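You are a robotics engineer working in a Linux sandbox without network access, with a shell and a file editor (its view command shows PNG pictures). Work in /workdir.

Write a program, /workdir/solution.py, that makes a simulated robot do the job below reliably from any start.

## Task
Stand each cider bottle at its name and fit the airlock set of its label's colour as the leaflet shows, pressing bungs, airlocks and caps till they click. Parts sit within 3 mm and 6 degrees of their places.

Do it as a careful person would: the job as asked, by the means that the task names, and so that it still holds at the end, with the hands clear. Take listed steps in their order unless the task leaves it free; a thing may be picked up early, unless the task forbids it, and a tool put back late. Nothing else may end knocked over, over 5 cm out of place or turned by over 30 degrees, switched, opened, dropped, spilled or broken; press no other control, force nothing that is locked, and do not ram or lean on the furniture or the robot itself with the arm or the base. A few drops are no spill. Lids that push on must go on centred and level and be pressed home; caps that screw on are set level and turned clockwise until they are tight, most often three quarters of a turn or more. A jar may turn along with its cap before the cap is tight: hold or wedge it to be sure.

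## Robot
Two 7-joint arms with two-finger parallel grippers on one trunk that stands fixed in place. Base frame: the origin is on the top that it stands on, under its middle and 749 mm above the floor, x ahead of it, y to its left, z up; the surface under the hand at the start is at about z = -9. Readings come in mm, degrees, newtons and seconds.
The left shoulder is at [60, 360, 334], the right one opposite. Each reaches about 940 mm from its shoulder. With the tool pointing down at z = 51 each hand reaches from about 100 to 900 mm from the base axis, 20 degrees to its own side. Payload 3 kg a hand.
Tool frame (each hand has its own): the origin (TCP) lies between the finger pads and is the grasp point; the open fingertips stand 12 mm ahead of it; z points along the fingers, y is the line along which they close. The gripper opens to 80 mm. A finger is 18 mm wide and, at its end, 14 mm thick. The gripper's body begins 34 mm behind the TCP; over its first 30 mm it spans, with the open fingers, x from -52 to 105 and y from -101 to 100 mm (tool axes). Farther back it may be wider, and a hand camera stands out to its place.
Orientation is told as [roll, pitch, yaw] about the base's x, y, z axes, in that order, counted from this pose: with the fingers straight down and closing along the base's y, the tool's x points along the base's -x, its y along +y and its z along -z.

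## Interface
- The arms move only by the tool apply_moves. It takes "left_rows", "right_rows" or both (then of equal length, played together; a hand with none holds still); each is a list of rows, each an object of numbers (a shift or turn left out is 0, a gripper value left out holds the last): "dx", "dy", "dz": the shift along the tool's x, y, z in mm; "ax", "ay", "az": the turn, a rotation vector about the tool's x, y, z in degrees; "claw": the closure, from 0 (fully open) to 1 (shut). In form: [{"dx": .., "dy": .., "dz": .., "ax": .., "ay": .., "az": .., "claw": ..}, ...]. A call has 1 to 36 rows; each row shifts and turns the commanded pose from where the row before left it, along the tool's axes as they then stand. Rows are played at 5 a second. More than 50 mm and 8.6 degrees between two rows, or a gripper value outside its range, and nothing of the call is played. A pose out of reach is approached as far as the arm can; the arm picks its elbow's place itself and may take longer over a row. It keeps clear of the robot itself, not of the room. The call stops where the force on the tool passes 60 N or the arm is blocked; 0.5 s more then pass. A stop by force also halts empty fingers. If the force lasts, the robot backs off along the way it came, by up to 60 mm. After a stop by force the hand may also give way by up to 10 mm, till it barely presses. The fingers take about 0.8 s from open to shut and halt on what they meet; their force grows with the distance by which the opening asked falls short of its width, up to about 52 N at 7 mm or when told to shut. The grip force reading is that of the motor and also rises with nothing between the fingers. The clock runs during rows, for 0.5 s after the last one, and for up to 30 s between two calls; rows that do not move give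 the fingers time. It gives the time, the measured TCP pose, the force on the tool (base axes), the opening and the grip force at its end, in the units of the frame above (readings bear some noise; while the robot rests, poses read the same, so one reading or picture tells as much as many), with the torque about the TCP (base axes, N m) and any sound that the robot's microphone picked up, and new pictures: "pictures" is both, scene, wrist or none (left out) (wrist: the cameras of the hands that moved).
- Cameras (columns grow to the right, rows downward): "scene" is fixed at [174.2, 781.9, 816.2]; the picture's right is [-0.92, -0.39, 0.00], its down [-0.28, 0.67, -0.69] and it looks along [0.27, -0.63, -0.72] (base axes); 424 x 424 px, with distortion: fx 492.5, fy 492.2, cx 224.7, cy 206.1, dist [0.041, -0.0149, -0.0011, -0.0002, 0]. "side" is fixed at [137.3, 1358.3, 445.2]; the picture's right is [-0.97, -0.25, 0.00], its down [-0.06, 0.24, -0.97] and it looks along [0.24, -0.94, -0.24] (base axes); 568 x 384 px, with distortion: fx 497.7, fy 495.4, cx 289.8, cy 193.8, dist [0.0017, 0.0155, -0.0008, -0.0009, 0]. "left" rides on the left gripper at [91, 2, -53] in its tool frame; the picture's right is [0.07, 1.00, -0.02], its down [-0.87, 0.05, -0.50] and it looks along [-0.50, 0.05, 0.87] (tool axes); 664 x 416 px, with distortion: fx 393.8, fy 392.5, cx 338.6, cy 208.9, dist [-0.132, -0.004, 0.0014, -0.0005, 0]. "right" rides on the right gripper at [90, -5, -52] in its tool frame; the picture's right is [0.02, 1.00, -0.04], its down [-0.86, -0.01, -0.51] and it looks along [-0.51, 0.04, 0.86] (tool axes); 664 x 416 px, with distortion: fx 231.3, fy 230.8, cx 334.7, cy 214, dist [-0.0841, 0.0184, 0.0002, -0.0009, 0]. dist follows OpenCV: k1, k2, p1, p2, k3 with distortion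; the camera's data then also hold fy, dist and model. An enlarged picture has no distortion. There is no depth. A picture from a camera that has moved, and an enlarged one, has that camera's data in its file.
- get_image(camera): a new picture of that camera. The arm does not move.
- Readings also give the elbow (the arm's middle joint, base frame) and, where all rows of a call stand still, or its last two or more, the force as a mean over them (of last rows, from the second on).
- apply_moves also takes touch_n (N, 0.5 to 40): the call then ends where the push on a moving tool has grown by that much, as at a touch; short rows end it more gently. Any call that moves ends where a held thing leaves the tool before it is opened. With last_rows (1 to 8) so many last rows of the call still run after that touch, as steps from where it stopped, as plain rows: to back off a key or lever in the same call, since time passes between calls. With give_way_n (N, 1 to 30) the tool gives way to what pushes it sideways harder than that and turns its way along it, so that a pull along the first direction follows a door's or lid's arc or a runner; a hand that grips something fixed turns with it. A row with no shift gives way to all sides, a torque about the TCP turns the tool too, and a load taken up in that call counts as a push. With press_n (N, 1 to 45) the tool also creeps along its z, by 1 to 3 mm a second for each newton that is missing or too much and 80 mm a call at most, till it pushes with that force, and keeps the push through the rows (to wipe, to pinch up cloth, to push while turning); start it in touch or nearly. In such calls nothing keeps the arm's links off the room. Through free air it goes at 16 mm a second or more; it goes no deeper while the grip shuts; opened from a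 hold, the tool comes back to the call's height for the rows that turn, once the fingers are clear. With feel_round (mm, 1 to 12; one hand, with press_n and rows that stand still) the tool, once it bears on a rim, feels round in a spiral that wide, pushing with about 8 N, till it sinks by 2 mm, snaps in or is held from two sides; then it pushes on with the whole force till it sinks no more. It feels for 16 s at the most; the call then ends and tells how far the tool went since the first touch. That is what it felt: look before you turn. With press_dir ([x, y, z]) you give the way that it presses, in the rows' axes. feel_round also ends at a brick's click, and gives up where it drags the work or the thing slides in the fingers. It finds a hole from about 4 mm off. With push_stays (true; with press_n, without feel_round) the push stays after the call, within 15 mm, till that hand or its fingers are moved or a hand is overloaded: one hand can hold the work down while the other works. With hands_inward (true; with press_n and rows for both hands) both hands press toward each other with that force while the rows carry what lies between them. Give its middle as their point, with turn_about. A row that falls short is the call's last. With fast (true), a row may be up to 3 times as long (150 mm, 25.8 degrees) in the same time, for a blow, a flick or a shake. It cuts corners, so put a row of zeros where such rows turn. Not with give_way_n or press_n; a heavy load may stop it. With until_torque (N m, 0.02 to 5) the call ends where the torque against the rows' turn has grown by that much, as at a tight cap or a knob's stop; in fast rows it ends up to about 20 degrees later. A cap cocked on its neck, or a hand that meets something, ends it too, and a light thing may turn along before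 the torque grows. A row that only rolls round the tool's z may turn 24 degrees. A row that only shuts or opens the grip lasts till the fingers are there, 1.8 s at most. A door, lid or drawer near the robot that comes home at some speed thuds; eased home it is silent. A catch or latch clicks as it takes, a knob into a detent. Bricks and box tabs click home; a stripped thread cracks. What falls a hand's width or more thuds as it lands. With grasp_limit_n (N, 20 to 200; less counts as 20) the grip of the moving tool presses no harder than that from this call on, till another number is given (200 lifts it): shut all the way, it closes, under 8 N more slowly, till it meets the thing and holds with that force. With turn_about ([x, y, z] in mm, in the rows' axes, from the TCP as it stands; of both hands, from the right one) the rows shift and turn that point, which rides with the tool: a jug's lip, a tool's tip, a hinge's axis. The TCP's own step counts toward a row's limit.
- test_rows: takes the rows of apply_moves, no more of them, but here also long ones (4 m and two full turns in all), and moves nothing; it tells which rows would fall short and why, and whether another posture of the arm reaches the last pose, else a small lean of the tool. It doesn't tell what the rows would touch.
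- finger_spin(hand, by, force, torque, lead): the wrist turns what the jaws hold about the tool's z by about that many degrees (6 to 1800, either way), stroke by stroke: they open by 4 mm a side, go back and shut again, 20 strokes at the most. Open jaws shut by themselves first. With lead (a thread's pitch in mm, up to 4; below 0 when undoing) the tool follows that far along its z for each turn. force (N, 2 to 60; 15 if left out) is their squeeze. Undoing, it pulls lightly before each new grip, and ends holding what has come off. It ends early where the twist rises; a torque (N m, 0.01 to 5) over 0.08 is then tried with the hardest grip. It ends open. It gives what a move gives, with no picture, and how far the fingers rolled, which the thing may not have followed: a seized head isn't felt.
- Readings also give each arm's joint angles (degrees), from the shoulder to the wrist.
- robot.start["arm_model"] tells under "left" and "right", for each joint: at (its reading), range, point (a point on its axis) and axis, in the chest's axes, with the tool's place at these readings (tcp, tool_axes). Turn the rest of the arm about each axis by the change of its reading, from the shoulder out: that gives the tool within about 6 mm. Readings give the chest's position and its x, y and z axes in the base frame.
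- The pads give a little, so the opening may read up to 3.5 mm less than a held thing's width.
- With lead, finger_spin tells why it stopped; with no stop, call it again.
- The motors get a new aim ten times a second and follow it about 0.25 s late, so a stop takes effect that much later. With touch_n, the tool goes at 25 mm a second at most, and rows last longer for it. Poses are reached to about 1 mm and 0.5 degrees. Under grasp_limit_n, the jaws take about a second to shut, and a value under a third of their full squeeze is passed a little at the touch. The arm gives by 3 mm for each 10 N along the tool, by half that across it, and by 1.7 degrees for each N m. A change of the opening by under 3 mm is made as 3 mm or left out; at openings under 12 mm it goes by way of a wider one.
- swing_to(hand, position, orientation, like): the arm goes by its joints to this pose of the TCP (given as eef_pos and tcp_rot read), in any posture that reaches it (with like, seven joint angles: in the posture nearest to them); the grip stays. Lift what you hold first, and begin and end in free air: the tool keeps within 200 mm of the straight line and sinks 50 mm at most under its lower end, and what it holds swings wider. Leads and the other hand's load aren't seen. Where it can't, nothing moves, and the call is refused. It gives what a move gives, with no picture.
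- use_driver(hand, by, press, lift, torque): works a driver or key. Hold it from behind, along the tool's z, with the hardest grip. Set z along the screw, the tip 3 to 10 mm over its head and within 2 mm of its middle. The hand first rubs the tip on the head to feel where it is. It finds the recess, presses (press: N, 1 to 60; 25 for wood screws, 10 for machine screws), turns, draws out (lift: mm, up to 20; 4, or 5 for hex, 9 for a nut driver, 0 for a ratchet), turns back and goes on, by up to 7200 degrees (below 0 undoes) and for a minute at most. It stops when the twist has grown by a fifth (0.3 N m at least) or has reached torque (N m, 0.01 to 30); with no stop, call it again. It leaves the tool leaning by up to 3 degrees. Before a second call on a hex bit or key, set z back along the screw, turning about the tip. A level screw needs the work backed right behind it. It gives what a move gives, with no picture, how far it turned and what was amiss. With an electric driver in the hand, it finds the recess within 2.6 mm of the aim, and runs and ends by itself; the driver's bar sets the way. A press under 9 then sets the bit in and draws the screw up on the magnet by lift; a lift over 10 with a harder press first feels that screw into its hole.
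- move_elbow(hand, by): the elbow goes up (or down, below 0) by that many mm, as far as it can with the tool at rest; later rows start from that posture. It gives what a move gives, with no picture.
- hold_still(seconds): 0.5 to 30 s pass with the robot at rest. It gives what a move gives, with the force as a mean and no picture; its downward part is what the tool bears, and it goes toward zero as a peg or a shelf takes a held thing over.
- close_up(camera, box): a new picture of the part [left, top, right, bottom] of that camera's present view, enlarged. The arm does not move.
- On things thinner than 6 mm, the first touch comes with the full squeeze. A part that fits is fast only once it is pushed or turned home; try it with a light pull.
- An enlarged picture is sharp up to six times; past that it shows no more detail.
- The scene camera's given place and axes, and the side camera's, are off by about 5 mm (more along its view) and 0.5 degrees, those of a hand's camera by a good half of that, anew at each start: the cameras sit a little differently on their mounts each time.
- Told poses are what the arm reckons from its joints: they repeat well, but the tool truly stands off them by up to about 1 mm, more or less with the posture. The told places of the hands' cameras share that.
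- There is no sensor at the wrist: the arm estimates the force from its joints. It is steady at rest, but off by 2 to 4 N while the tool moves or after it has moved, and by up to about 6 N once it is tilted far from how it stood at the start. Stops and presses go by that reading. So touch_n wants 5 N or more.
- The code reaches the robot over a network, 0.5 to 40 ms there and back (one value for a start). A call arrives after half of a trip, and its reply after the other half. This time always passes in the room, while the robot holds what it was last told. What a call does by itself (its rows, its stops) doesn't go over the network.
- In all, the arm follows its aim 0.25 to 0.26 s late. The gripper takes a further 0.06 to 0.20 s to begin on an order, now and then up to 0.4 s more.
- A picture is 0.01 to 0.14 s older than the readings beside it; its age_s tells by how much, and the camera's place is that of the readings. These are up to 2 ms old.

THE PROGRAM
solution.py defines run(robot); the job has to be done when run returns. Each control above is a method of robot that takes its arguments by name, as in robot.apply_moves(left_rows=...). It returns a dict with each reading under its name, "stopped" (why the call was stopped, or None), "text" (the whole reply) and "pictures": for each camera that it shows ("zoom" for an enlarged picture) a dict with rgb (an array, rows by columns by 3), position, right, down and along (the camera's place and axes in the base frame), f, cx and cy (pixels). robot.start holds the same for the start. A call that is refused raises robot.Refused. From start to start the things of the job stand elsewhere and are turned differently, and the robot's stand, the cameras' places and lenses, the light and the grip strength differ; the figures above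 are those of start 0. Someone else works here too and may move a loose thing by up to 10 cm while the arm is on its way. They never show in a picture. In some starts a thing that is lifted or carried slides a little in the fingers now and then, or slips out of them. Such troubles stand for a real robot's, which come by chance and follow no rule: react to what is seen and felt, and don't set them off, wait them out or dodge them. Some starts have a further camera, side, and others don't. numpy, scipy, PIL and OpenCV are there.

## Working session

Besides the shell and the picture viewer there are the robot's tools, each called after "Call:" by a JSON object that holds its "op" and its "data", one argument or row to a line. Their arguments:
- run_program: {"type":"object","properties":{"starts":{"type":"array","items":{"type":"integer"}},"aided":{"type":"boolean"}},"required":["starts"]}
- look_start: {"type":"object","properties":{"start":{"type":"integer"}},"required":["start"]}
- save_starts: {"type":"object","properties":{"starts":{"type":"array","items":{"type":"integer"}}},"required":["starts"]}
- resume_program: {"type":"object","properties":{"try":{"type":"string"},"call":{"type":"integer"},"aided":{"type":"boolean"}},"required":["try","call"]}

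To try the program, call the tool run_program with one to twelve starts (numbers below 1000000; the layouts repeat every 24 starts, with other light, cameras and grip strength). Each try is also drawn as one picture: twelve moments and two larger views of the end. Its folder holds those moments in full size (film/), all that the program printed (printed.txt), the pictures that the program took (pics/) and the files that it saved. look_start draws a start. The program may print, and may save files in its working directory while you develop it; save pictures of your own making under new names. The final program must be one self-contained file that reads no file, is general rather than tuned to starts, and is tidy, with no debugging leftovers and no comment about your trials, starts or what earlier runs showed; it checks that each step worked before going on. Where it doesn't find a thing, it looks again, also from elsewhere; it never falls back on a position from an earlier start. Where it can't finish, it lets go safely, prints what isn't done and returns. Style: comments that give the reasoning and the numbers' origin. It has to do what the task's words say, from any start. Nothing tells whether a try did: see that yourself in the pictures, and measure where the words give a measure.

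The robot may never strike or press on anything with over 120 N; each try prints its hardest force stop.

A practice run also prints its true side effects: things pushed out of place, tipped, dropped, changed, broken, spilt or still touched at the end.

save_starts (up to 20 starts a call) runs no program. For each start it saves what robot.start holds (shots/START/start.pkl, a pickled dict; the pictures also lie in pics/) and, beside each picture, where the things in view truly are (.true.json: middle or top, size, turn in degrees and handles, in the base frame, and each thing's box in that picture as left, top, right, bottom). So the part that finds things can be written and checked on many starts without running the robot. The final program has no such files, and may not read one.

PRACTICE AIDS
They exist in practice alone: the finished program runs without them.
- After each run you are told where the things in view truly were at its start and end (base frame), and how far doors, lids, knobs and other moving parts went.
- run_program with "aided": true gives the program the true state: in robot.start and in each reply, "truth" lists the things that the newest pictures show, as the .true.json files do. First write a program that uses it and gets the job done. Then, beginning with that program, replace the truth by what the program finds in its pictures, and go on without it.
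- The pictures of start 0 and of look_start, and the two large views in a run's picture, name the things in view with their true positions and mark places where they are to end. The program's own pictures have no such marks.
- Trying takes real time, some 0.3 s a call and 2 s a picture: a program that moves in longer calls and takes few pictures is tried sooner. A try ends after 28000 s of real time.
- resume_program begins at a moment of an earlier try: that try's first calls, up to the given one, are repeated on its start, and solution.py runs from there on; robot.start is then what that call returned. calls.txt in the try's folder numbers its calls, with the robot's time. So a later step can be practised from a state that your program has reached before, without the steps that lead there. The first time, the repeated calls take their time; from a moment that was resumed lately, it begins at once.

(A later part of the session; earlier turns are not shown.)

```bash
cd /workdir && cat src/60_hand* src/65_survey*
```

```text
# ---------------------------------------------------------------------------------------------
# Moving a hand
# ---------------------------------------------------------------------------------------------

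ROW_KEYS = ("dx", "dy", "dz", "ax", "ay", "az")


class Hand:
    """One hand with its arm and camera: readings, clearances, and moves that keep clear."""

    def __init__(self, name, robot, room):
        self.name, self.robot, self.room = name, robot, room
        self.arm = Arm(robot.start["arm_model"][name], np.array(robot.start["chest position"]))
        self.side = np.sign(self.arm.points[0, 1])
        self.other = None
        self.load = None  # the part in the fingers, in the tool's frame
        self.heard = ""
        self.letdowns = []  # tool poses from which something did not work
        self.random = np.random.default_rng(0)
        self.read(robot.start)
        self.told_camera = Picture.of(robot.start["pictures"][name]).carried(-self.axes.T @ self.place, self.axes.T)
        self.camera_error = np.zeros(6)
        # It waits high up on its own side, out of the other arm's way and view.
        outward = turn(UP, 60 * self.side)
        place, axes = self.arm.points[0] + outward @ (420, 0, 130), outward @ FINGERS_DOWN
        postures = self.arm.solve(place[None], axes[None])[1]
        self.parked = postures[self.arm.awkwardness(postures).argmin()]

    def read(self, reply):
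        self.place = np.array(reply[self.name + "_eef_pos"], float)
        self.axes = Rotation.from_euler("xyz", reply[self.name + "_tcp_rot"], degrees=True).as_matrix() @ FINGERS_DOWN
        self.posture = np.array(reply[self.name + "_joint angles"], float)
        self.force = np.array(reply[self.name + "_force"], float)
        self.opening = reply[self.name + "_width"]

    def call(self, control, **arguments):
        reply = getattr(self.robot, control)(**arguments)
        if self.name + "_eef_pos" in reply:
            self.read(reply)
            self.other.read(reply)
        self.heard += str(reply.get("heard") or "")
        if self.load and self.opening < grip_width(self.load) / 2:
            part = self.room.held
            part.foot, part.state, self.load = self.loads[0].foot, "missing", None
            raise Trouble(f"the {part} is not in the fingers")
        return reply

    @property
    def loads(self):
        """The part in the fingers, if any, in the base frame."""
        return [self.load.carried(self.place, self.axes)] if self.load else []

    # ----- seeing

    @property
    def camera(self):
        """The calibrated camera in the tool's frame."""
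        return self.told_camera.corrected(self.camera_error)

    def body(self, posture=None):
        """Centres and radii of the spheres of hand and arm, as they stand or in the given posture."""
        (place,), (axes,), (links,) = self.arm.forward(np.array([self.posture if posture is None else posture]))
        centres, radii = hand_spheres(self.opening)
        return np.vstack([place + centres @ axes.T, links]), np.concatenate([radii, self.arm.radii])

    def look(self, points=None):
        """A picture from this hand's camera: whole, or enlarged round the given points."""
        if points is None:
            data = self.call("get_image", camera=self.name)["pictures"][self.name]
        else:
            camera = self.camera.carried(self.place, self.axes)
            pixels = camera.project(points)
            low, high = np.maximum(pixels.min(0), 0), np.minimum(pixels.max(0), camera.size)
            if (high - low < 8).any():
                raise Trouble("the place is out of the camera's view")
            half = np.maximum(high - low, camera.size / 6) / 2  # sharp up to six times
            middle = np.clip((low + high) / 2, half, camera.size - half)
            box = [int(v) for v in np.concatenate([middle - half, middle + half]).round()]
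            data = self.call("close_up", camera=self.name, box=box)["pictures"]["zoom"]
        picture = Picture.of(data).corrected(self.camera_error)
        picture.hidden = picture.cover(*self.body()) | picture.cover(*self.other.body())
        return picture

    def viewpoints(self, target, eyes, rolls):
        """Tool poses that aim the camera at the target from each eye, at each roll about its axis."""
        frames = np.array([frame_along(unit(target - eye)) for eye in eyes])
        axes = (frames[:, None] @ turn(UP, np.asarray(rolls, float)) @ self.camera.axes.T).reshape(-1, 3, 3)
        return np.repeat(eyes, len(rolls), 0) - axes @ self.camera.position, axes

    # ----- clearances

    def spheres(self, places, axes):
        """For each tool pose, the centres of the spheres of hand and load; and their radii."""
        centres, radii = hand_spheres(self.opening)
        if self.load:
            centres, radii = (np.concatenate(pair) for pair in zip((centres, radii), self.load.spheres()))
        return places[:, None] + centres @ inverse(axes), radii

    def arm_gaps(self, postures, other_posture=None):
        """For each posture, the links' distance from the room and the whole arm's from the robot."""
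        places, axes, links = self.arm.forward(postures)
        moving = self.arm.carriers >= 2
        gap = self.room.gaps(links[:, moving], self.arm.radii[moving]).min(1)
        gap = np.minimum(gap, (links[..., 2] - self.arm.radii).min(1) - self.room.table)
        centres, radii = HAND_BODY[26:, :3], HAND_BODY[26:, 3] + 8
        centres, radii = np.vstack([centres, [(0, -35, -15), (0, 35, -15)]]), np.append(radii, (38, 38))
        hand = places[:, None] + centres @ inverse(axes)
        whole, radii = np.concatenate([links, hand], 1), np.append(self.arm.radii, radii)
        upper, lower = slice(0, 5), slice(12, None)  # shoulder and upper arm; wrist and hand
        to_own = np.linalg.norm(whole[:, lower, None] - whole[:, None, upper], axis=-1)
        gap = np.minimum(gap, (to_own - radii[lower, None] - radii[upper]).min((1, 2)))
        others, other_radii = self.other.body(other_posture)
        to_other = (cdist(whole.reshape(-1, 3), others[46:]) - other_radii[46:] - 25).min(1).reshape(whole.shape[:2])
        return np.minimum(gap, (to_other - radii).min(1))

    def travel_gaps(self, postures):
        """For each posture, the least distance of arm, hand and load from anything."""
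        places, axes, _ = self.arm.forward(postures)
        spheres, radii = self.spheres(places, axes)
        gap = np.minimum(self.room.gaps(spheres, radii), spheres[..., 2] - radii - self.room.table).min(1)
        if self.load and self.load.kind == "bottle":  # it is open: never tip it much further than it is
            gap[angle_between(axes @ self.load.axis, UP) > 14 + angle_between(self.loads[0].axis, UP)] = -FAR
        return np.minimum(gap, self.arm_gaps(postures))

    def reach(self, places, axes):
        """For each tool pose, the easiest clear posture and its cost (infinite where there is none)."""
        best, costs = np.tile(self.posture, (len(places), 1)), np.full(len(places), np.inf)
        pose, postures = self.arm.solve(places, axes)
        cost = self.arm.awkwardness(postures)
        # Clearances are the slow part: find them only for every third of each pose's easiest postures.
        order = np.lexsort((cost, pose))
        rank = np.arange(len(order)) - np.searchsorted(pose[order], pose[order])
        order = order[(rank % 3 == 0) & (rank < 15)]
        if len(order):
            pose, postures, gap = pose[order], postures[order], self.arm_gaps(postures[order], self.other.parked)
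            cost = np.where(gap > 10, cost[order] + 2 * np.exp((10 - gap.clip(10)) / 8), np.inf)
            order = np.argsort(-cost)
            best[pose[order]], costs[pose[order]] = postures[order], cost[order]
        return best, costs

    # ----- long moves, by the joints

    def route(self, goal):
        """Postures that lead to the goal on straight lines in the joints, clear of everything."""
        start = self.posture
        ends = np.array([start, goal])
        end_gaps = self.travel_gaps(ends)
        if end_gaps[1] < -5:
            raise Trouble("there is no room where the arm is to go")

        def passable(a, b, margin):
            steps = int(np.abs((b - a) * (1, 1, 1, 1, 0.5, 0.5, 0.3)).sum() / 2.5) + 3
            line = np.linspace(a, b, steps)
            # The margin all the way or, near an end that has less room, that and more with every degree.
            margins = np.minimum(margin, (end_gaps - 2.5 + 0.15 * cdist(line, ends)).min(1))
            return all((self.travel_gaps(line[some]) >= margins[some]).all()
                       for some in (slice(steps // 2 % 6, None, 6), slice(None)))

        def length(*postures):
            return np.linalg.norm(np.diff(postures, axis=0), axis=1).sum()

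        if passable(start, goal, 20):
            return [goal]
        from_start, to_goal = [], []
        for spread, margin in ((0, 20), (12, 20), (25, 20), (45, 20), (0, 9), (25, 9), (45, 9)):
            # Ways lead over things: try raised points of the direct line, then ever wilder ones.
            vias = start + self.random.uniform(-0.1, 1.1, (60, 1)).clip(0, 1) * (goal - start)
            vias += self.random.normal(0, spread, vias.shape)
            places, axes, _ = self.arm.forward(vias)
            places[:, 2] += self.random.uniform(30, 280, len(vias))
            if self.load and self.load.kind == "bottle":
                axes = shortest_turn(axes @ self.load.axis, UP) @ axes
            vias = self.arm.follow(vias, places, axes, rounds=6)
            vias = vias[self.arm.allowed(vias, 5) & (vias[:, 3] > 45) & (self.travel_gaps(vias) > 20)]
            for via in sorted(vias, key=lambda via: length(start, via, goal))[:25]:
                first, second = passable(start, via, margin), passable(via, goal, margin)
                if first and second:
                    return [via, goal]
                from_start += [via] * first
                to_goal += [via] * second
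            pairs = sorted(((a, b) for a in from_start for b in to_goal), key=lambda ab: length(start, *ab, goal))
            for a, b in pairs[:40]:
                if passable(a, b, margin):
                    return [a, b, goal]
        raise Trouble("there is no clear way for the arm")

    def swing(self, goal):
        for posture in self.route(goal):
            line = np.linspace(self.posture, posture, 80)
            places, axes, _ = self.arm.forward(line)
            spheres, radii = self.spheres(places, axes)
            steps = np.linalg.norm(np.diff(spheres, axis=0), axis=-1).max(1)
            room = np.minimum(self.room.gaps(spheres, radii + 80) + 80, spheres[..., 2] - radii - self.room.table).min(1)
            at = 0
            while at < len(steps):
                # swing_to does not keep to a given line, so no leg is much longer than the room round it is wide.
                longest = np.maximum(2.5 * np.minimum.accumulate(room[at:])[1:], 70)
                at += max(np.sum(np.cumsum(steps[at:]) < longest), 1)
                if not self.swing_to(line[at], places[at], axes[at]):  # it refuses some poses near the robot
                    self.move(places[at], axes[at])
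                if np.linalg.norm(self.place - places[at]) > 8:
                    raise Trouble("the arm did not get where it was sent")

    def swing_to(self, posture, place, axes):
        orientation = Rotation.from_matrix(axes @ FINGERS_DOWN).as_euler("xyz", degrees=True)
        try:
            self.call("swing_to", hand=self.name, position=place.tolist(), orientation=orientation.tolist(),
                      like=posture.tolist())
        except self.robot.Refused:
            return False
        return True

    def go(self, places, axes, extra=0.0):
        """Swing to the best of these tool poses that is clear and within reach; give its number."""
        postures, costs = self.reach(places, axes)
        costs = costs + extra + np.abs(postures - self.posture).max(1) / 200
        for i in np.argsort(costs)[:np.isfinite(costs).sum()]:
            if self.travel_gaps(postures[i][None])[0] > 15:
                self.swing(postures[i])
                return i
        raise Trouble("no such pose is clear and within reach")

    @property
    def is_parked(self):
        return np.abs(self.posture - self.parked).max() < 10

    def park(self):
        if not self.is_parked:
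            self.swing(self.parked)

    # ----- short moves, by rows

    def rows_to(self, place, axes, step):
        rotation = to_rotvec(self.axes.T @ axes)
        count = int(min(34, max(np.linalg.norm(place - self.place) / step, np.linalg.norm(rotation) / 8) + 1))
        frames = self.axes @ from_rotvec(np.arange(count)[:, None] * rotation / count)
        shifts = inverse(frames) @ (place - self.place) / count
        return [dict(zip(ROW_KEYS, np.append(shift, rotation / count).tolist())) for shift in shifts]

    def play(self, rows, **options):
        return self.call("apply_moves", **{self.name + "_rows": rows}, **options)

    def move(self, place, axes=None, step=20.0, **options):
        """A straight move of the TCP; gives the reason if it was stopped."""
        return self.play(self.rows_to(place, self.axes if axes is None else axes, step), **options)["stopped"]

    def rise(self, by):
        """Straight up. After a push the commanded pose lies deeper than the hand, which takes a second move."""
        goal = self.place + by * UP
        for _ in range(2):
            if goal[2] - self.place[2] > 3:
                self.move(goal, step=12)

    def press(self):
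        """From a touch, push down in steps until something clicks, then ease off; gives whether it clicked.

        The arm gives, so 3 mm add some 6 N. Push fits take up to 42 N, and the reading may be 6 N off.
        """
        touched, unloaded = self.place[2], self.force
        for _ in range(16):
            if "snap" in self.heard or self.force[2] > 50 or self.place[2] < touched - 8:
                break
            aside = 0.1 * (self.force - unloaded) * (1, 1, 0)  # a slanted hand drifts under load: yield to that
            self.move(self.place + aside - (3 if self.force[2] < 30 else 2) * UP, step=5)
        for _ in range(8):
            if self.force[2] > 10:
                self.move(self.place + 0.3 * (self.force[2] - 4) * UP, step=5)
        return "snap" in self.heard

    def rest(self):
        """Let the arm settle: a picture is up to 0.14 s older than the pose that comes with it."""
        self.call("hold_still", seconds=0.5)

    def open(self, width):
        self.play([{"claw": float(np.clip(1 - width / FULL_OPENING, 0, 1))}])


# ---------------------------------------------------------------------------------------------
# Looking round before the work
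# ---------------------------------------------------------------------------------------------

# For the left camera: x, y and how far ahead it looks. The first four are near the robot and show
# the tall things before the hand flies over them; with the last two they cover its half of the table.
SURVEY_STATIONS = ((270, 140, 400), (200, 150, 0), (210, 500, 0), (280, 440, 400), (500, 480, 0), (500, 160, 0))
SURVEY_HEIGHT = 530.0


def survey(hands):
    """Look at the whole table: its points by stereo, and views as (hand number, picture)."""
    maps, views = [], []
    for number, hand in enumerate(hands):
        hand.other.park()
        for x, y, ahead in SURVEY_STATIONS:
            below = np.array([x, y * hand.side, 0.0])
            try:
                hand.go(*hand.viewpoints(below + (ahead + 1) * X, [below + SURVEY_HEIGHT * UP], (-90, 90)))
            except Trouble:
                continue  # the stations overlap, so the others see most of it
            hand.rest()
            first = hand.look()
            hand.move(hand.place + first.axes @ (35, 35, 0))  # aslant, so that the table's grain can be matched
            hand.rest()
            maps.append(depth_map(first, hand.look()))
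            views.append((number, first))
            if not ahead:
                views.append((number, hand.look(below + np.outer((-230, 230), X + Y))))
    return agreed_points(maps), views


def calibration_views(hand, caddy):
    """The caddy from above, with the hand turned four ways, and aslant from four sides.

    Turning the hand turns the camera's error with it, which tells it from the caddy's place;
    near and far views tell an error along the camera's axis from the caddy's size.
    """
    hand.other.park()
    for lean, azimuth, distance in ((0, 0, 250), (0, 90, 150), (0, 180, 250), (0, 270, 150),
                                    (35, 270, 230), (35, 180, 230), (35, 90, 230), (35, 0, 230)):
        heading = turn(UP, caddy.yaw + azimuth) @ X
        places, axes = hand.viewpoints(caddy.top, caddy.top + offsets([distance], [lean], [caddy.yaw + azimuth]),
                                       range(0, 360, 15))
        try:
            hand.go(places, axes, 0 if lean else (angle_between(axes[:, :, 0] * (1, 1, 0), heading) / 25) ** 2)
        except Trouble:
            continue
        hand.rest()
        yield hand.look()


def offsets(distances, leans, azimuths):
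    return np.array([turn(UP, azimuth) @ turn(Y, lean) @ UP * distance
                     for distance in distances for lean in leans for azimuth in azimuths])


def look_from(hands, target, ways, skip=(), dislike=0.0):
    """Aim a camera at the target from the easiest of these offsets with a free line of sight; gives the hand."""
    rolls = (-90, 0, 90, 180)
    sight = hands[0].room.gaps(target + np.linspace(0.15, 1, 15)[:, None] * ways[:, None], 0.0, skip).min(1)
    dislike = np.repeat(dislike + np.maximum(30 - sight, 0) / 3, len(rolls))
    poses = {hand: hand.viewpoints(target, target + ways, rolls) for hand in hands}
    for hand in sorted(hands, key=lambda hand: np.min(hand.reach(*poses[hand])[1] + dislike) + hand.is_parked):
        try:
            hand.other.park()
            hand.go(*poses[hand], dislike)
        except Trouble:
            continue
        hand.rest()
        return hand
    raise Trouble("no camera can be brought to look there")


CIDERS = {"green": "APPLE", "yellow": "PEAR", "red": "CHERRY"}  # what the label of each colour says
WELLS = (0, -1, 1)


def plate_points(caddy, side, well):
    """Points of the caddy's long face under a well, laid out as a picture of it from outside."""
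    along, down = np.meshgrid(np.arange(-48, 48, 0.4), np.arange(0, CADDY_SIZE[2], 0.4))
    across = np.full(down.shape, side * CADDY_SIZE[1] / 2)
    return caddy.at(np.stack([well * WELL_PITCH - side * along, across, -down], -1))


def word_shape(ink):
    """Lettering stretched to a standard box and blurred, so that the typeface hardly matters."""
    rows, columns = (np.nonzero(ink.mean(axis) > 0.15 * ink.mean(axis).max())[0] for axis in (1, 0))
    if len(rows) < 5 or len(columns) < 5:
        return np.zeros(96 * 20)
    box = cv2.resize(ink[rows[0]:rows[-1] + 1, columns[0]:columns[-1] + 1], (96, 20), interpolation=cv2.INTER_AREA)
    return unit((ndimage.gaussian_filter(box, 1.5) - box.mean()).ravel())


def read_plate(picture, points):
    """How much the plate at these points looks like each cider's name, from -1 to 1."""
    pixels = picture.project(points)
    face = sample(picture.rgb, pixels).min(-1).astype(np.float32)
    paper = ndimage.grey_closing(face, (5, 25))  # wider than a letter's strokes
    wood, white = np.percentile(face, (10, 85))
    plate = ndimage.binary_erosion(ndimage.binary_fill_holes(paper > (wood + white) / 2), iterations=5)
    if not picture.shows(pixels).all() or white < 2 * wood or plate.mean() < 0.3:
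        return np.zeros(len(CIDERS))
    seen = word_shape(np.clip(0.8 - face / (paper.max(0) + 1), 0, 0.5) * plate)
    return np.array([seen @ word_shape(cv2.putText(np.zeros((80, 400)), name, (10, 65), cv2.FONT_HERSHEY_SIMPLEX,
                                                   2, 1, 8)) for name in CIDERS.values()])


def read_names(hands, caddy, pictures):
    """For each label's colour, the number of the well (-1, 0 or 1) whose plate bears that cider's name."""
    plates = {(side, well): plate_points(caddy, side, well) for side in (-1, 1) for well in WELLS}
    readings = {plate: np.zeros(3) for plate in plates}

    def read(picture):
        for (side, well), points in plates.items():
            if unit(picture.position - points[0, 0]) @ caddy.axes[:, 1] * side > 0.15:
                readings[side, well] = max(readings[side, well], read_plate(picture, points), key=max)

    def names_on(side):
        """The plates that leave no doubt: the right name comes out at 0.4 to 0.9, wrong ones under 0.3."""
        return {list(CIDERS)[readings[side, well].argmax()]: well for well in WELLS
                if np.diff(np.sort(readings[side, well]))[-1] > 0.25 and readings[side, well].max() > 0.35}

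    for picture in pictures:
        read(picture)
    # Only one side has plates. Two names settle the third, which saves a look where there is no room for it.
    for side in 2 * sorted((-1, 1), key=lambda side: -sum(readings[side, well].max() for well in WELLS)):
        for well in WELLS:
            if len(names_on(side)) < 2 and well not in names_on(side).values():
                points = plates[side, well].reshape(-1, 3)
                ways = offsets((210, 330), (20, 35, 50), caddy.yaw + 90 * side + np.arange(-60, 61, 20))
                dislike = 12 * (1 - unit(ways) @ caddy.axes[:, 1] * side) + hands[0].random.uniform(0, 2, len(ways))
                with suppress(Trouble):
                    hand = look_from(hands, points.mean(0), ways, [caddy], dislike)
                    read(picture := hand.look(1.5 * points - points.mean(0) / 2))
                    note("plate", (picture, caddy, side, well), side, well, readings[side, well].round(2).tolist())
        wells = names_on(side)
        note("plates", None, {k: v.round(2).tolist() for k, v in readings.items() if v.any()})
        if len(wells) >= 2:
            return {colour: wells.get(colour, -sum(wells.values())) for colour in COLOURS}
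    raise Trouble("the names on the caddy cannot be read")
```

```bash
cd /workdir && cat src/70_plan*
```

```text
# ---------------------------------------------------------------------------------------------
# Choosing how to hold a part and from which side to come
# ---------------------------------------------------------------------------------------------

HOVER = 50.0  # the hand comes straight down from this height, from which its camera sees the spot
PAD_MIDDLE, PAD_HALF = np.array([0, 0, 3.5]), np.array([9, 0, 8.5])  # the pads, in the tool's frame

# How far the fingers reach down from a part's top. They stay above the bottle's lip when they hold a
# bung by its flange, above the table with a cap, and let most of a bell hang down into its cup.
GRIP_DEPTHS = {"bottle": 19, "bung": 10, "airlock": 31, "bell": 9, "cap": 9.5}
SLANTS = (0, 12, 20, 27, 35, 43, 49, 55, 62)  # of the fingers against the part's axis
SIDE_GRIPS = {"bottle": (75, 139), "bung": (20,), "airlock": (38, 70), "bell": (17,), "cap": (6,)}  # from the foot
AWKWARD = 14.0  # costs above this mean a poor view, a joint near its limit, or under 3 mm of room


def slanted(slants):
    """A part's axis in the tool's frame for each slant, to either side, with a cost for each."""
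    for slant in sorted({*slants, *np.negative(slants)}):
        # A slant that brings the camera over the hand lets the load hide its seat, so it costs more.
        yield turn(Y, slant) @ -UP, slant / 8 if slant > 0 else -slant / 12 + (slant / 20) ** 2


def final_grips(part):
    """The ways of holding the part by its top, to fit it: (the part in the tool's frame, a cost)."""
    for axis, cost in slanted(SLANTS):
        top = PAD_MIDDLE + axis * (GRIP_DEPTHS[part.kind] * part.scale - np.abs(axis) @ PAD_HALF)
        yield replace(part, foot=top - axis * part.length, axis=axis), cost


def table_grips(part):
    """The ways of holding the part just to move it about on the table."""
    if not part.lying:
        for held, cost in final_grips(part):
            yield held if part.axis[2] > 0 else held.flipped, cost / 2
        return
    for axis, _ in slanted(range(45, 136, 15)):
        for height in SIDE_GRIPS[part.kind]:
            yield replace(part, foot=PAD_MIDDLE - axis * height * part.scale, axis=axis), 4 * abs(axis[2])
    # What has rolled against something is pinched end to end; an airlock by its cup, just above the stem.
    begin, ahead = (SUNK["airlock"] * part.scale, FINGERTIP + 7) if part.kind == "airlock" else (0, FINGERTIP - 4)
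    for axis in (Y, -Y) if part.kind != "bottle" else ():
        yield replace(part, foot=ahead * UP - axis * (begin + part.length) / 2, axis=axis), 6


def pushes(part):
    """The ways of setting the fingertips' lowest edge on the part's top, to press it home."""
    for axis, cost in slanted((0, 15, 30, 45)):
        yield replace(part, foot=PAD_MIDDLE - np.sign(axis) * PAD_HALF - axis * part.length, axis=axis), cost


def grip_width(held):
    if abs(held.axis[1]) > 0.7:
        return 2 * abs(held.top[1])
    middle = (PAD_MIDDLE - held.foot) @ held.axis
    return 2 * held.radius_at((middle + np.linspace(-8, 8, 9)).clip(1, held.length - 1)).max()


def off_table(places, axes, room):
    """These places of the TCP, raised where the fingertips would come within 1.5 mm of the table."""
    lowest = places[..., 2] + axes[..., 2, :] @ PAD_MIDDLE - np.abs(axes[..., 2, :]) @ PAD_HALF
    return places + np.multiply.outer(np.maximum(room.table + 1.5 - lowest, 0), UP)


@dataclass
class Station:
    """Where a hand works on a part, and its arm's posture while it hovers above that."""
    cost: float
    hand: Hand = None
    part: Part = None
    held: Part = None
    place: np.ndarray = None
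    axes: np.ndarray = None
    posture: np.ndarray = None
    opening: float = 0.0


def find_station(hand, part, held, skip, opening=None):
    """The best of the poses all round the part's axis in which it lies in the hand as held does."""
    opening = grip_width(held) + 11 if opening is None else opening
    axes = frame_along(part.axis) @ turn(UP, np.arange(0, 360, 10.0)) @ frame_along(held.axis).T
    axes = axes[(np.abs(axes[:, 2, 1]) < 0.12) & (axes[:, 2, 2] < 0.05)]  # closing level, not from below
    places = off_table(part.foot - axes @ held.foot, axes, hand.room)
    centres, radii = hand_spheres(opening)
    spheres = places[:, None] + centres @ inverse(axes)
    gap = np.min([hand.room.gaps(spheres + rise * UP, radii, skip) for rise in (0, 12, 28, HOVER)], 0)
    gap[:, FINGER_SPHERES:] = np.minimum(gap, spheres[..., 2] - radii - hand.room.table)[:, FINGER_SPHERES:] - 2
    gap = gap.min(1)
    roomy = gap > (-1 if hand.load else 1)  # a grip comes out a little other than planned
    places, axes, gap = places[roomy], axes[roomy], gap[roomy]
    if not len(gap):
        return Station(np.inf)
    above, cost = hand.reach(places + HOVER * UP, axes)
    below = hand.arm.follow(hand.arm.follow(above, places + HOVER / 2 * UP, axes), places - 10 * UP, axes)
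    possible = hand.arm.allowed(below, 4) & (below[:, 3] > 40) & (hand.arm_gaps(below, hand.other.parked) > 0)
    cost = np.where(possible, np.maximum(cost, hand.arm.awkwardness(below)) + 8 * np.exp(-gap / 5), np.inf)
    cost += 1 + axes[:, 2, 2]  # other things being equal, from straight above
    for place, tried in hand.letdowns:  # the axes differ by 0.6 when they are 25 degrees apart
        cost += 6 * (np.linalg.norm(places - place, axis=1) < 25) * (np.linalg.norm(axes - tried, axis=(1, 2)) < 0.6)
    best = cost.argmin()
    return Station(cost[best], hand, part, held, places[best], axes[best], above[best], opening)


def ways_to_take(hands, part, grips, skip):
    """The stations from which the part can be taken with this family of grips, the best first."""
    stations = []
    for held, cost in grips(part):
        for hand in hands:
            station = find_station(hand, part, held, [part] + skip)
            stations.append(replace(station, cost=station.cost + cost))
    return sorted((station for station in stations if station.cost < np.inf), key=lambda station: station.cost)


def best_take(takes, goal, skip):
    """Of these stations, the one whose grip also serves best at the goal, with the cost of both ends."""
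    best = Station(np.inf)
    for take in takes:
        if take.cost < best.cost:
            cost = take.cost + find_station(take.hand, goal, take.held, [take.part] + skip).cost
            best = min(best, replace(take, cost=cost), key=lambda station: station.cost)
    return best


def free_spots(room, part):
    """Places on the table where a part can wait, best first: roomy, and in easy reach of both hands."""
    spots = level_grid([(280, -400), (640, 400)], 40, room.table).reshape(-1, 3)
    rings = np.multiply.outer((30, 70, 110), circle(UP, 30)) + 15 * UP
    around = room.gaps(spots[:, None, None] + rings, 0.0, [part])
    costs = np.linalg.norm(spots[:, :2] - (430, 0), axis=1) / 15 - around.mean((1, 2))
    usable = (around[:, 0].min(1) > 30) & room.on_table(spots[:, None, None] + rings).all((1, 2))
    chosen = []
    for spot in spots[usable][np.argsort(costs[usable])]:
        if all(np.linalg.norm(spot - other) > 100 for other in chosen):
            chosen.append(spot)
    return chosen


def waiting_poses(room, part):
    """Where and how the part can be set down."""
    tilt, lift = 90 * (part.lying or part.kind == "airlock"), 0
    if part.axis[2] < -0.7:  # on its head: so near the table the hand can only turn it just past its balance
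        tilt, lift = (75, 30) if part.kind == "cap" else (115, 6)
    return [pose for spot in free_spots(room, part)[:6] for pose in resting_poses(part, spot + lift * UP, [tilt], 8)]


def plan_fetch(hands, part, goal, support):
    """The next station on the part's way to the goal, and where to set down what is taken there (None: at the goal).

    Where one grip won't do, the part is first moved to a free spot, or else a neighbour that hems it in.
    """
    room = hands[0].room
    best, stopover = best_take(ways_to_take(hands, part, final_grips, []), goal, support), None
    if best.cost < AWKWARD:
        return best, stopover
    takes = ways_to_take(hands, part, table_grips, [])
    for pose in waiting_poses(room, part):
        first = best_take(takes, pose, [])
        if first.cost < best.cost - 2:
            second = best_take(ways_to_take(hands, pose, final_grips, [part]), goal, [part] + support)
            if second.cost < best.cost - 2:
                best, stopover = replace(first, cost=max(first.cost, second.cost)), pose
    for other in room.parts:
        if best.cost > AWKWARD and other.state == "loose" and 0 < np.linalg.norm(other.middle - part.middle) < 200:
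            freed = ways_to_take(hands, part, table_grips, [other])
            if freed and (not takes or freed[0].cost < takes[0].cost - 3):
                moves = ways_to_take(hands, other, table_grips, [])
                for pose in waiting_poses(room, other):
                    first = best_take(moves, pose, [])
                    if first.cost < best.cost - 2 and np.linalg.norm(pose.middle - part.middle) > 160:
                        best, stopover = first, pose
    if best.cost == np.inf:
        raise Trouble(f"no hand can get at the {part} and bring it to its place")
    return best, stopover


def pose_for(part, held, axes):
    """The tool's pose, turned as little as can be from these axes, in which held comes to lie on part."""
    axes = shortest_turn(axes @ held.axis, part.axis) @ axes
    return part.foot - axes @ held.foot, axes
```

```bash
cd /workdir && cat src/80_job*; cat dev/common.py dev/log.py
```

```text
# ---------------------------------------------------------------------------------------------
# The job
# ---------------------------------------------------------------------------------------------

STEPS = ("bottle", "bung", "airlock", "bell", "cap")  # in the leaflet's order
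GRIP_FORCES = {"bottle": 200, "bung": 25, "airlock": 30, "bell": 20, "cap": 20}  # rubber and thin plastic give
PUSH_OPENINGS = {"bung": 0, "airlock": 16, "cap": 0}  # what clicks; the tips have to straddle the open cup
LEAST_AGREEMENT = 0.45  # opaque parts give 0.8 to 1, clear ones 0.55 or more, wrong things under 0.4
PATIENCE = 10  # setbacks with one part before it is given up


class Job:
    def __init__(self, robot):
        self.room = Room()
        self.hands = left, right = Hand("left", robot, self.room), Hand("right", robot, self.room)
        left.other, right.other = right, left
        self.setbacks = (Trouble, robot.Refused)
        self.wells = {}
        self.stacks = {colour: [] for colour in COLOURS}
        self.station = None  # the last one that a hand was sent to
        self.misses = 0  # of the seat, with the present grip

    @property
    def fitted(self):
        return [part for stack in self.stacks.values() for part in stack]

    # ----- knowing where things are

    def look_round(self):
        """Map the table, calibrate both cameras on the caddy, find the parts and read the names."""
        room = self.room
        room.parts, room.caddy, room.rack = [], None, None
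        for hand in self.hands:
            hand.rise(420 - hand.place[2])  # above what has not been seen yet
            hand.open(0)
            hand.camera_error = np.zeros(6)
        points, views = survey(self.hands)
        room.map_table(points)
        room.caddy, _ = find_block(room, [picture for _, picture in views], CADDY_SIZE, 0.97)
        room.map_clutter(points)
        near = [(number, picture) for number in (1, 0) for picture in calibration_views(self.hands[number], room.caddy)]
        far = [view for view in views if nearest_views([view[1]], room.caddy.top)]
        room.caddy, errors, agreement = calibrate(room.caddy, near + far)
        note("calibrated", (room.caddy, errors, near), room.caddy, errors, round(agreement, 2), len(near))
        if agreement < 0.85:  # it is 0.98 or more unless the caddy has moved between the views
            raise Trouble("the views of the caddy do not agree")
        room.table = room.caddy.at(-CADDY_SIZE * UP)[2]
        for hand, error in zip(self.hands, errors):
            hand.camera_error = error
        views, near = ([picture.corrected(errors[number]) for number, picture in some] for some in (views, near))
        room.rack, agreement = find_block(room, views, RACK_SIZE, room.caddy.scale)
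        note("rack", None, room.rack, round(agreement, 2))
        found = {}
        for kinds in (("bottle",), PUSH_OPENINGS, ("bell",)):  # large ones first, so that none is taken for a small one
            wanted = [Part(kind, "white" if kind == "bell" else colour, room.caddy.top, UP, room.caddy.scale)
                      for kind in kinds for colour in COLOURS]
            room.parts += wanted
            found |= find_parts(room, views, wanted)
        note("found", room.parts, [round(float(found.get(part, 0)), 2) for part in room.parts])
        room.map_clutter(points)
        for part in room.parts:
            if found.get(part, 0) < 0.45:  # most come out at 0.6 or more: look at the others from nearer
                with suppress(*self.setbacks):
                    self.search(part)
        self.wells = read_names(self.hands, room.caddy, near)

    def search(self, part):
        """Look for a part: from three sides round where it was last seen, then all over the table."""
        room, part.state = self.room, "missing"
        last = np.append(part.middle[:2], room.table)
        elsewhere = level_grid([(130, -520), (650, 520)], 260, room.table).reshape(-1, 3)
        elsewhere = sorted(elsewhere, key=lambda spot: np.linalg.norm(spot - last))
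        pictures, examined = [], []
        for number, spot in enumerate(3 * [last] + elsewhere):
            ways = offsets((330, 420), (22, 36), 180 + 120 * number + np.arange(-60, 61, 30))
            with suppress(Trouble):
                pictures.append(look_from(self.hands, spot, ways).look(spot + np.outer((-160, 160), X + Y)))
            matches = likely_poses(room, pictures[-3:], part, spot[:2] + [[-200], [200]], RESTING_TILTS[part.kind])
            # Opaque parts come out at 0.7 to 1, clear ones at 0.3 or more. Doubtful finds wait for more views.
            for score, pose in ranked(matches)[:3]:
                fresh = all(np.linalg.norm(pose.core - core) > 15 for core in examined)
                if score > (0.5 if number < 2 else 0.22) and fresh and room.is_vacant(pose):
                    note("search", (pictures[-1], pose), str(part), number, round(score, 2), pose.middle, pose.axis)
                    examined.append(pose.core)
                    if self.examine(part, pose):
                        return
        raise Trouble(f"the {part} is nowhere to be seen")

    def examine(self, part, guess):
        """Look closely from three sides at what may be the part; if it is, note how it rests."""
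        pictures = []
        for azimuth in (180, 60, -60):
            ways = offsets((200, 280, 360), (25, 35, 45), azimuth + np.arange(-40, 41, 20))
            with suppress(Trouble):
                hand = look_from(self.hands, guess.core, ways, dislike=ways[:, 2] / 60)
                pictures.append(hand.look(guess.core + np.vstack([np.eye(3), -np.eye(3)]) * (0.7 * guess.length + 25)))
        agreement, pose = any_pose(guess, pictures)
        note("examine", (pictures, guess, pose), str(part), len(pictures), round(agreement, 2), pose.middle, pose.axis)
        if agreement > LEAST_AGREEMENT and self.room.is_vacant(pose):
            part.foot, part.axis, part.state = pose.foot, pose.axis, "loose"
        return part.state == "loose"

    def sight(self, hand, part):
        """Measure a resting part from close by; gives whether it is there."""
        picture = hand.look(part.surroundings(12)).without(hand.loads)
        starts = [part] + [replace(part, foot=part.foot + shift) for shift in 7 * circle(UP, 60)]
        pose, agreement = best_fit(starts, [picture], np.diag([3, 3, 0.4]), 5 * UP[None])
        note("measure", (picture, part, pose), str(part), pose.middle - part.middle, 0, round(agreement, 2))
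        if agreement > LEAST_AGREEMENT:
            part.foot, part.axis = pose.foot, pose.axis
        return agreement > LEAST_AGREEMENT

    def sight_below(self, hand, part):
        """Sight while hovering. With the camera right over the fingers they are in the way, so the hand draws back."""
        place, back = hand.place, hand.place - 45 * hand.axes[:, 2]
        if hand.axes[2, 0] < 0.55 or hand.travel_gaps(hand.arm.follow(hand.posture[None], back, hand.axes))[0] < 10:
            return self.sight(hand, part)
        hand.move(back)
        hand.rest()
        there = self.sight(hand, part)
        hand.move(place)
        return there

    def inspect(self, part, colour):
        """Look at a fitted part from other sides; if it is not there, it has to be found and fitted anew."""
        for azimuth in (90, -90):
            ways = offsets((170, 240), (20, 35), self.room.caddy.yaw + azimuth + np.arange(-60, 61, 30))
            if self.sight(look_from(self.hands, part.top, ways, self.stacks[colour]), part):
                return
        for lost in self.stacks[colour][STEPS.index(part.kind):]:
            lost.state, lost.home = "missing", False
            self.stacks[colour].remove(lost)
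        raise Trouble(f"the {part} is not at its seat")

    def sight_caddy(self, hand):
        """Follow the caddy if it has been nudged; gives whether it is there."""
        picture = hand.look().without(hand.loads + self.fitted)
        caddy, agreement = fit_block(self.room.caddy, [picture], (5, 3, 2))
        note("caddy", (picture, caddy), caddy.top - self.room.caddy.top, round(agreement, 2))
        if agreement > 0.75 and np.linalg.norm(caddy.top - self.room.caddy.top) > 1.5:  # one view's error
            self.move_caddy(caddy)
        return agreement > 0.75

    def search_caddy(self):
        """Look from both sides for where the caddy stands now, up to 10 cm from where it was."""
        old, pictures = self.room.caddy, []
        for azimuth in (90, -90):
            ways = offsets((420, 480), (10, 25), old.yaw + azimuth + np.arange(-60, 61, 30))
            pictures.append(look_from(self.hands, old.top, ways, self.room.things).look().without(self.fitted))
        caddy, agreement = fit_block(old, pictures, (10, 6, 4, 3))
        if agreement < 0.85:
            shifts = level_grid([(-100, -100), (100, 100)], 20).reshape(-1, 3)
            caddy, agreement = max((fit_block(replace(old, top=old.top + shift), pictures, (18, 12, 8, 5, 3))
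                                    for shift in shifts), key=lambda fit: fit[1])
        note("search caddy", (pictures[0], caddy), caddy.top - old.top, round(agreement, 2))
        if agreement > 0.6 and np.linalg.norm(caddy.top - old.top) > 1.5:
            self.move_caddy(caddy)

    def move_caddy(self, caddy):
        for part in self.fitted:
            part.foot = self.room.caddy.take_along(caddy, part.foot)
        self.room.caddy = caddy

    def sight_load(self, hand):
        """Measure how the part lies in the fingers; it may have slid down or swung about the jaws' line."""
        load, jaws = hand.load, hand.axes[:, 1]
        soft = load.kind != "bottle" and abs(load.axis[1]) < 0.7
        squash = Y * soft * max(1 - (hand.opening + 0.7) / grip_width(load), 0)  # the pads give by 0.7 mm
        expected = replace(load, squash=squash).carried(hand.place, hand.axes)
        depth = min((load.top - PAD_MIDDLE) @ load.axis + np.abs(load.axis) @ PAD_HALF, GRIP_DEPTHS[load.kind])
        plumb = angle_about(jaws, expected.axis, UP)
        for swings in ([], np.arange(min(plumb, 0) - 24, max(plumb, 0) + 25, 8)):
            starts = [expected.turned(turn(jaws, swing), hand.place).carried(-slide * UP, np.eye(3))
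                      for swing in (0.0, *swings) for slide in np.arange(0, max(depth - 2, 1), 6)]
            picture = hand.look(np.vstack([start.surroundings(12) for start in starts]))
            pose, agreement = best_fit(starts, [picture], np.diag([1.5, 0.6, 2]) @ hand.axes.T, 3 * jaws[None])
            if agreement > 0.75:
                break
        note("load", (picture, expected, pose, hand.place, hand.axes, hand.opening), str(pose), (pose.middle - expected.middle) @ hand.axes, round(angle_between(pose.axis, expected.axis), 1), round(agreement, 2))
        if agreement > LEAST_AGREEMENT:
            hand.load = pose.seen_from(hand.place, hand.axes)

    def support(self, colour):
        """The part that takes the next one; None while that is the caddy."""
        return next((part for part in self.stacks[colour][::-1] if part.kind != "bell"), None)

    def seat(self, part, colour):
        """The part as it is to end up."""
        below = self.support(colour)
        mouth = below.top if below else self.room.caddy.at(self.wells[colour] * WELL_PITCH * X)
        return replace(part, foot=mouth - SUNK[part.kind] * part.scale * UP, axis=UP)

    def release_pose(self, part, colour):
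        """Where the hand lets the part go: at its seat, but the fingers cannot follow a bell into the cup."""
        seat = self.seat(part, colour)
        if part.kind == "bell":
            seat.foot = seat.foot + UP * ((SUNK["bell"] + GRIP_DEPTHS["bell"]) * part.scale - part.length + 2)
        return seat

    # ----- handling

    def hover(self, station):
        if station.cost == np.inf:
            raise Trouble("the hand has no room there")
        self.station, hand = station, station.hand
        hand.other.park()
        if not hand.load:
            hand.open(station.opening)
        hand.swing(station.posture)
        hand.rest()
        return hand

    def take(self, station):
        hand, part = self.hover(station), station.part
        if not self.sight_below(hand, part):
            part.state = "missing"
            raise Trouble(f"the {part} is not where it was")
        place, axes = pose_for(part, station.held, station.axes)
        place = off_table(place, axes, self.room)
        hand.move(place + HOVER * UP, axes)
        touched = hand.move(place, axes, step=8, touch_n=12)
        if np.linalg.norm(hand.place - place) > 3:
            part.state = "missing" if touched else "loose"
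            raise Trouble(f"the hand did not get down to the {part}")
        hand.play([{"claw": 1}], grasp_limit_n=GRIP_FORCES[part.kind])
        load = part.seen_from(hand.place, hand.axes)
        hand.load = replace(load, foot=np.where(Y, station.held.foot, load.foot),  # centred by the jaws
                            axis=unit(np.where(Y, station.held.axis, load.axis)))
        part.state, self.misses = "held", 0
        hand.rise(HOVER)
        if part.kind == "bottle" and part.lying:  # its weight may swing it down: lift it clear, and see
            hand.rise(part.length - HOVER + 20)
            hand.rest()
            self.sight_load(hand)

    def carry(self, pose, skip):
        """Hover with the load over this pose. If it has slid, the hand needs another station."""
        hand = self.station.hand
        for _ in range(3):
            self.hover(find_station(hand, pose, hand.load, skip))
            self.sight_load(hand)
            if np.linalg.norm(hand.load.foot - self.station.held.foot) < 6:
                break
        return hand

    def let_go(self, hand, pose, state):
        part, opening = self.room.held, grip_width(hand.load) + 11
        part.foot, part.axis, part.state, hand.load = pose.foot, pose.axis, state, None
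        hand.open(opening)
        hand.rise(HOVER)

    def set_down(self, pose):
        hand = self.carry(pose, [])
        place, axes = pose_for(pose, hand.load, self.station.axes)
        hand.move(place + 15 * UP, axes, step=10)
        hand.move(place - 3 * UP, axes, step=2, touch_n=6)
        self.let_go(hand, pose, "loose")

    def put_aside(self):
        """Set down what is held at a free spot: as it would rest, or failing that as it hangs."""
        hand, part = self.station.hand, self.room.held
        hanging, = hand.loads
        lowest = min(hanging.spheres()[0], key=lambda point: point[2]) - 2 * UP
        poses = [(pose, 0) for pose in waiting_poses(self.room, part)]
        poses += [(hanging.carried(spot - lowest, np.eye(3)), AWKWARD) for spot in free_spots(self.room, part)]
        if not poses:
            raise Trouble(f"there is no free spot for the {part}")
        self.set_down(min(poses, key=lambda pair: find_station(hand, pair[0], hand.load, []).cost + pair[1])[0])

    def fetch(self, part, colour):
        for _ in range(4):
            station, stopover = plan_fetch(self.hands, part, self.release_pose(part, colour), self.stacks[colour])
            note("plan", None, str(station.part), station.hand.name, round(station.cost, 1), round(np.degrees(np.arcsin(-station.held.axis[0]))), stopover and stopover.middle)
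            self.take(station)
            if not stopover:
                return
            self.set_down(stopover)
        raise Trouble(f"no grip on the {part} suits its seat")

    def insert(self, part, colour):
        self.misses += 1
        hand, support = self.carry(self.release_pose(part, colour), self.stacks[colour]), self.support(colour)
        if not (self.sight_below(hand, support) if support else self.sight_caddy(hand)):
            raise Trouble(f"the {support or 'caddy'} is not seen where it was")
        place, axes = pose_for(self.release_pose(part, colour), hand.load, self.station.axes)
        hand.heard = ""
        hand.move(place + (min(SUNK[part.kind], 24) + 6) * UP, axes, step=8, touch_n=12)
        touched = hand.move(place - {"bottle": 5, "bell": 0}.get(part.kind, 12) * UP, axes, step=3, touch_n=8)
        note("touch", None, hand.place - place)
        # In its seat a part is stopped up to 3 mm short of home; on the rim, by nearly the seat's whole depth.
        on_rim = place[2] + np.clip(SUNK[part.kind] / 2, 5, 10)
        if hand.place[2] > on_rim:
            hand.play([{}] * 5, press_n=10, feel_round=4, press_dir=(-UP @ hand.axes).tolist())
            note("FELT", None, hand.place - place)
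        part.home = "snap" in hand.heard and part.kind in PUSH_OPENINGS
        if not part.home and (hand.place[2] > on_rim or not (touched or part.kind == "bell")):
            raise Trouble(f"the {part} did not find its seat")
        seat = self.seat(part, colour)
        self.stacks[colour].append(part)
        self.let_go(hand, seat, "fitted")
        if part.kind not in PUSH_OPENINGS:
            hand.rest()
            part.home = self.sight(hand, part)
        note("done", None, str(part), "home" if part.home else "-")

    def press_home(self, part, colour):
        """Press on the part's top with the fingertips until it clicks."""
        stations = [(find_station(hand, part, held, self.stacks[colour], PUSH_OPENINGS[part.kind]), cost)
                    for held, cost in pushes(part) for hand in self.hands]
        station, _ = min(stations, key=lambda pair: pair[0].cost + pair[1] + (pair[0].hand is not self.station.hand))
        hand = self.hover(station)
        if not self.sight_below(hand, part):
            self.inspect(part, colour)
            self.hover(station)
        place, axes = pose_for(part, station.held, station.axes)
        hand.heard = ""
        hand.move(place + 14 * UP, axes, step=10, touch_n=12)
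        hand.move(place - 5 * UP, axes, step=3, touch_n=8)
        note("top touch", None, hand.place - place)
        part.home = hand.press()
        hand.rise(HOVER)
        if not part.home:
            raise Trouble(f"the {part} did not click")

    # ----- the course of the work

    def due(self):
        """The parts of the earliest step that is still open, each with the colour of its bottle."""
        tasks = []
        # The middle one first: the outer ones can still be reached from the caddy's ends.
        for colour in sorted(COLOURS, key=lambda colour: abs(self.wells[colour])):
            stack = self.stacks[colour]
            parts = [part for part in stack if not part.home] or [
                part for part in self.room.parts
                if STEPS.index(part.kind) == len(stack) and part.colour in (colour, "white") and part.state != "fitted"]
            tasks += [(part, colour) for part in parts if part.setbacks < PATIENCE]
        step = min((part.kind for part, _ in tasks), key=STEPS.index, default=None)
        return [(part, colour) for part, colour in tasks if part.kind == step]

    def choose(self, tasks):
        """What has been begun, else the first that is easy: taking that one away may make room for the others."""
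        for part, colour in tasks:
            if part.state != "loose":
                return part, colour
        for part, colour in tasks:
            takes = ways_to_take(self.hands, part, final_grips, [])
            if best_take(takes, self.release_pose(part, colour), self.stacks[colour]).cost < 0.8 * AWKWARD:
                return part, colour
        return min(tasks, key=lambda task: task[0].setbacks)

    def advance(self, part, colour):
        """Bring the part home, from whatever state it and the hands are in."""
        if self.room.held and (self.room.held is not part or self.misses >= 2):
            self.put_aside()
            self.search_caddy()
            if self.support(colour):
                self.inspect(self.support(colour), colour)
        for lost in self.room.parts:  # a part whose place is not known could be knocked over
            if lost.state == "missing" and (lost is part or not lost.setbacks):
                lost.setbacks += 2
                self.search(lost)
                lost.setbacks -= 2
        if part.state == "loose":
            self.fetch(part, colour)
        if part.state == "held":
            self.insert(part, colour)
        if not part.home and part.kind in PUSH_OPENINGS:
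            self.press_home(part, colour)
        elif not part.home:
            self.inspect(part, colour)
            part.home = True

    def back_off(self):
        """After a setback: note a lost load, get the hand into free air, and shun the station that failed."""
        if self.station:
            hand = self.station.hand
            hand.letdowns.append((self.station.place, self.station.axes))
            with suppress(*self.setbacks):
                hand.rest()
            if np.linalg.norm(hand.place - self.station.place) < HOVER:
                with suppress(*self.setbacks):
                    hand.rise(self.station.place[2] + HOVER - hand.place[2])

    def work(self):
        for _ in range(3):
            try:
                self.look_round()
                break
            except self.setbacks as setback:
                print(f"Looking round: {setback}.")
        while self.wells and (tasks := self.due()):
            part, colour = self.choose(tasks)
            try:
                self.advance(part, colour)
            except self.setbacks as setback:
                print(f"Setback with the {part}: {setback}.")
                part.setbacks += 1
                self.back_off()

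    def stand_clear(self):
        """Let go of what is held, take both hands away and tell what is left undone."""
        for _ in range(3):
            if self.room.held:
                self.back_off()
                with suppress(*self.setbacks):
                    self.put_aside()
        for hand in 2 * self.hands:
            with suppress(*self.setbacks):
                hand.park()
        for colour, stack in self.stacks.items():
            undone = STEPS[sum(part.home for part in stack):]
            print(f"{CIDERS[colour].title()}: " + (f"not done: {', '.join(undone)}." if undone else "done."))


def run(robot):
    job = Job(robot)
    try:
        job.work()
    finally:
        job.stand_clear()
import pickle,time,builtins,os
LOG=open('log.txt','w')
def print(*a): builtins.print(*a,file=LOG,flush=True)
np.set_printoptions(precision=1,suppress=True,linewidth=200)
def pack(p):
    d=dict(p.__dict__);d['rgb']=cv2.imencode('.png',d['rgb'])[1];d['hidden']=cv2.imencode('.png',d['hidden'].astype(np.uint8))[1];return d
COL={'apple':'green','pear':'yellow','cherry':'red'}
def truth_parts(th,s):
    parts=[]
    for t in th:
        n=t['name'];w=n.split()
        if n.endswith('cider bottle'): kind,col='bottle',COL[w[0]]
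        elif w[-1] in('bung','cap','airlock'): kind,col=w[-1],w[0]
        elif w[-1]=='bell': kind,col='bell','white'
        else: continue
        ax=turn(UP,t['yaw'])@turn(Y,-t.get('tilt',0))@UP
        p=Part(kind,col,np.zeros(3),ax,s);p.foot=np.array(t['centre'])-ax*p.length/2;parts.append(p)
    return parts
NOTES=[];CALLS=[];STATE={'n':0,'truth':[]}
def small(x):
    if isinstance(x,Picture): return ('Picture',pack(x))
    if isinstance(x,Part): return ('Part',dict(x.__dict__))
    if isinstance(x,Block): return ('Block',dict(x.__dict__))
    if isinstance(x,(tuple,list)): return [small(v) for v in x]
    return x
def note(tag,data,*text):
    extra=''
    if tag in('measure','load') and STATE['truth']:
        p=data[2];c=[q for q in truth_parts(STATE['truth'],p.scale) if str(q)==str(p)]
        if c:
            q=min(c,key=lambda q:np.linalg.norm(q.middle-p.middle));extra=f'| err {p.middle-q.middle} prior {data[1].middle-q.middle} tilt {angle_between(q.axis,UP)-angle_between(data[1].axis,UP):.0f}'
    print(f'#{len(NOTES)}',tag,*text,extra);NOTES.append((tag,small(data),STATE['truth']))
class Spy:
    def __init__(s,robot): s._r=robot;s.start=robot.start;s.Refused=robot.Refused
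    def __getattr__(s,c):
        def f(**k):
            t0=time.process_time()
            try: r=getattr(s._r,c)(**k);STATE['n']+=1
            except s.Refused as e:
                print('  REFUSED',STATE['n'],c,str(e)[:60],np.round(k.get('position',0)));raise
            if 'truth' in r: STATE['truth']=r['truth']
            CALLS.append((STATE['n'],c,k,{a:b for a,b in r.items() if a not in('pictures','text','truth')},t0-STATE.get('cpu',t0)));STATE['cpu']=time.process_time()
            if c=='apply_moves' or r.get('stopped') or r.get('heard'):
                h=k.get('hand') or ('left' if 'left_rows' in k else 'right')
                st=(r.get('stopped') or '').replace('; the commanded pose is now the measured one','').replace('the force on the tool changed by as much as was asked','TOUCH').split('; the commanded')[0]
                print('   ',STATE['n'],c[:5],h[0],r['t'],np.array(r[h+'_eef_pos']),'F',np.array(r[h+'_force']),'w',r[h+'_width'],st,r.get('heard',''),r['text'][:400] if 'feel_round' in k else '')
            return r
        return f
_survey=survey
def survey(hands):
    points,views=_survey(hands);note('survey',(points[::2].astype(np.float16),views));return points,views
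_run=run
def run(robot):
    STATE['truth']=robot.start.get('truth',[]);note('start',None)
    try: _run(Spy(robot))
    finally: pickle.dump(CALLS,open('calls.pkl','wb'));pickle.dump(NOTES,open('notes.pkl','wb'));print('cpu',time.process_time())
```

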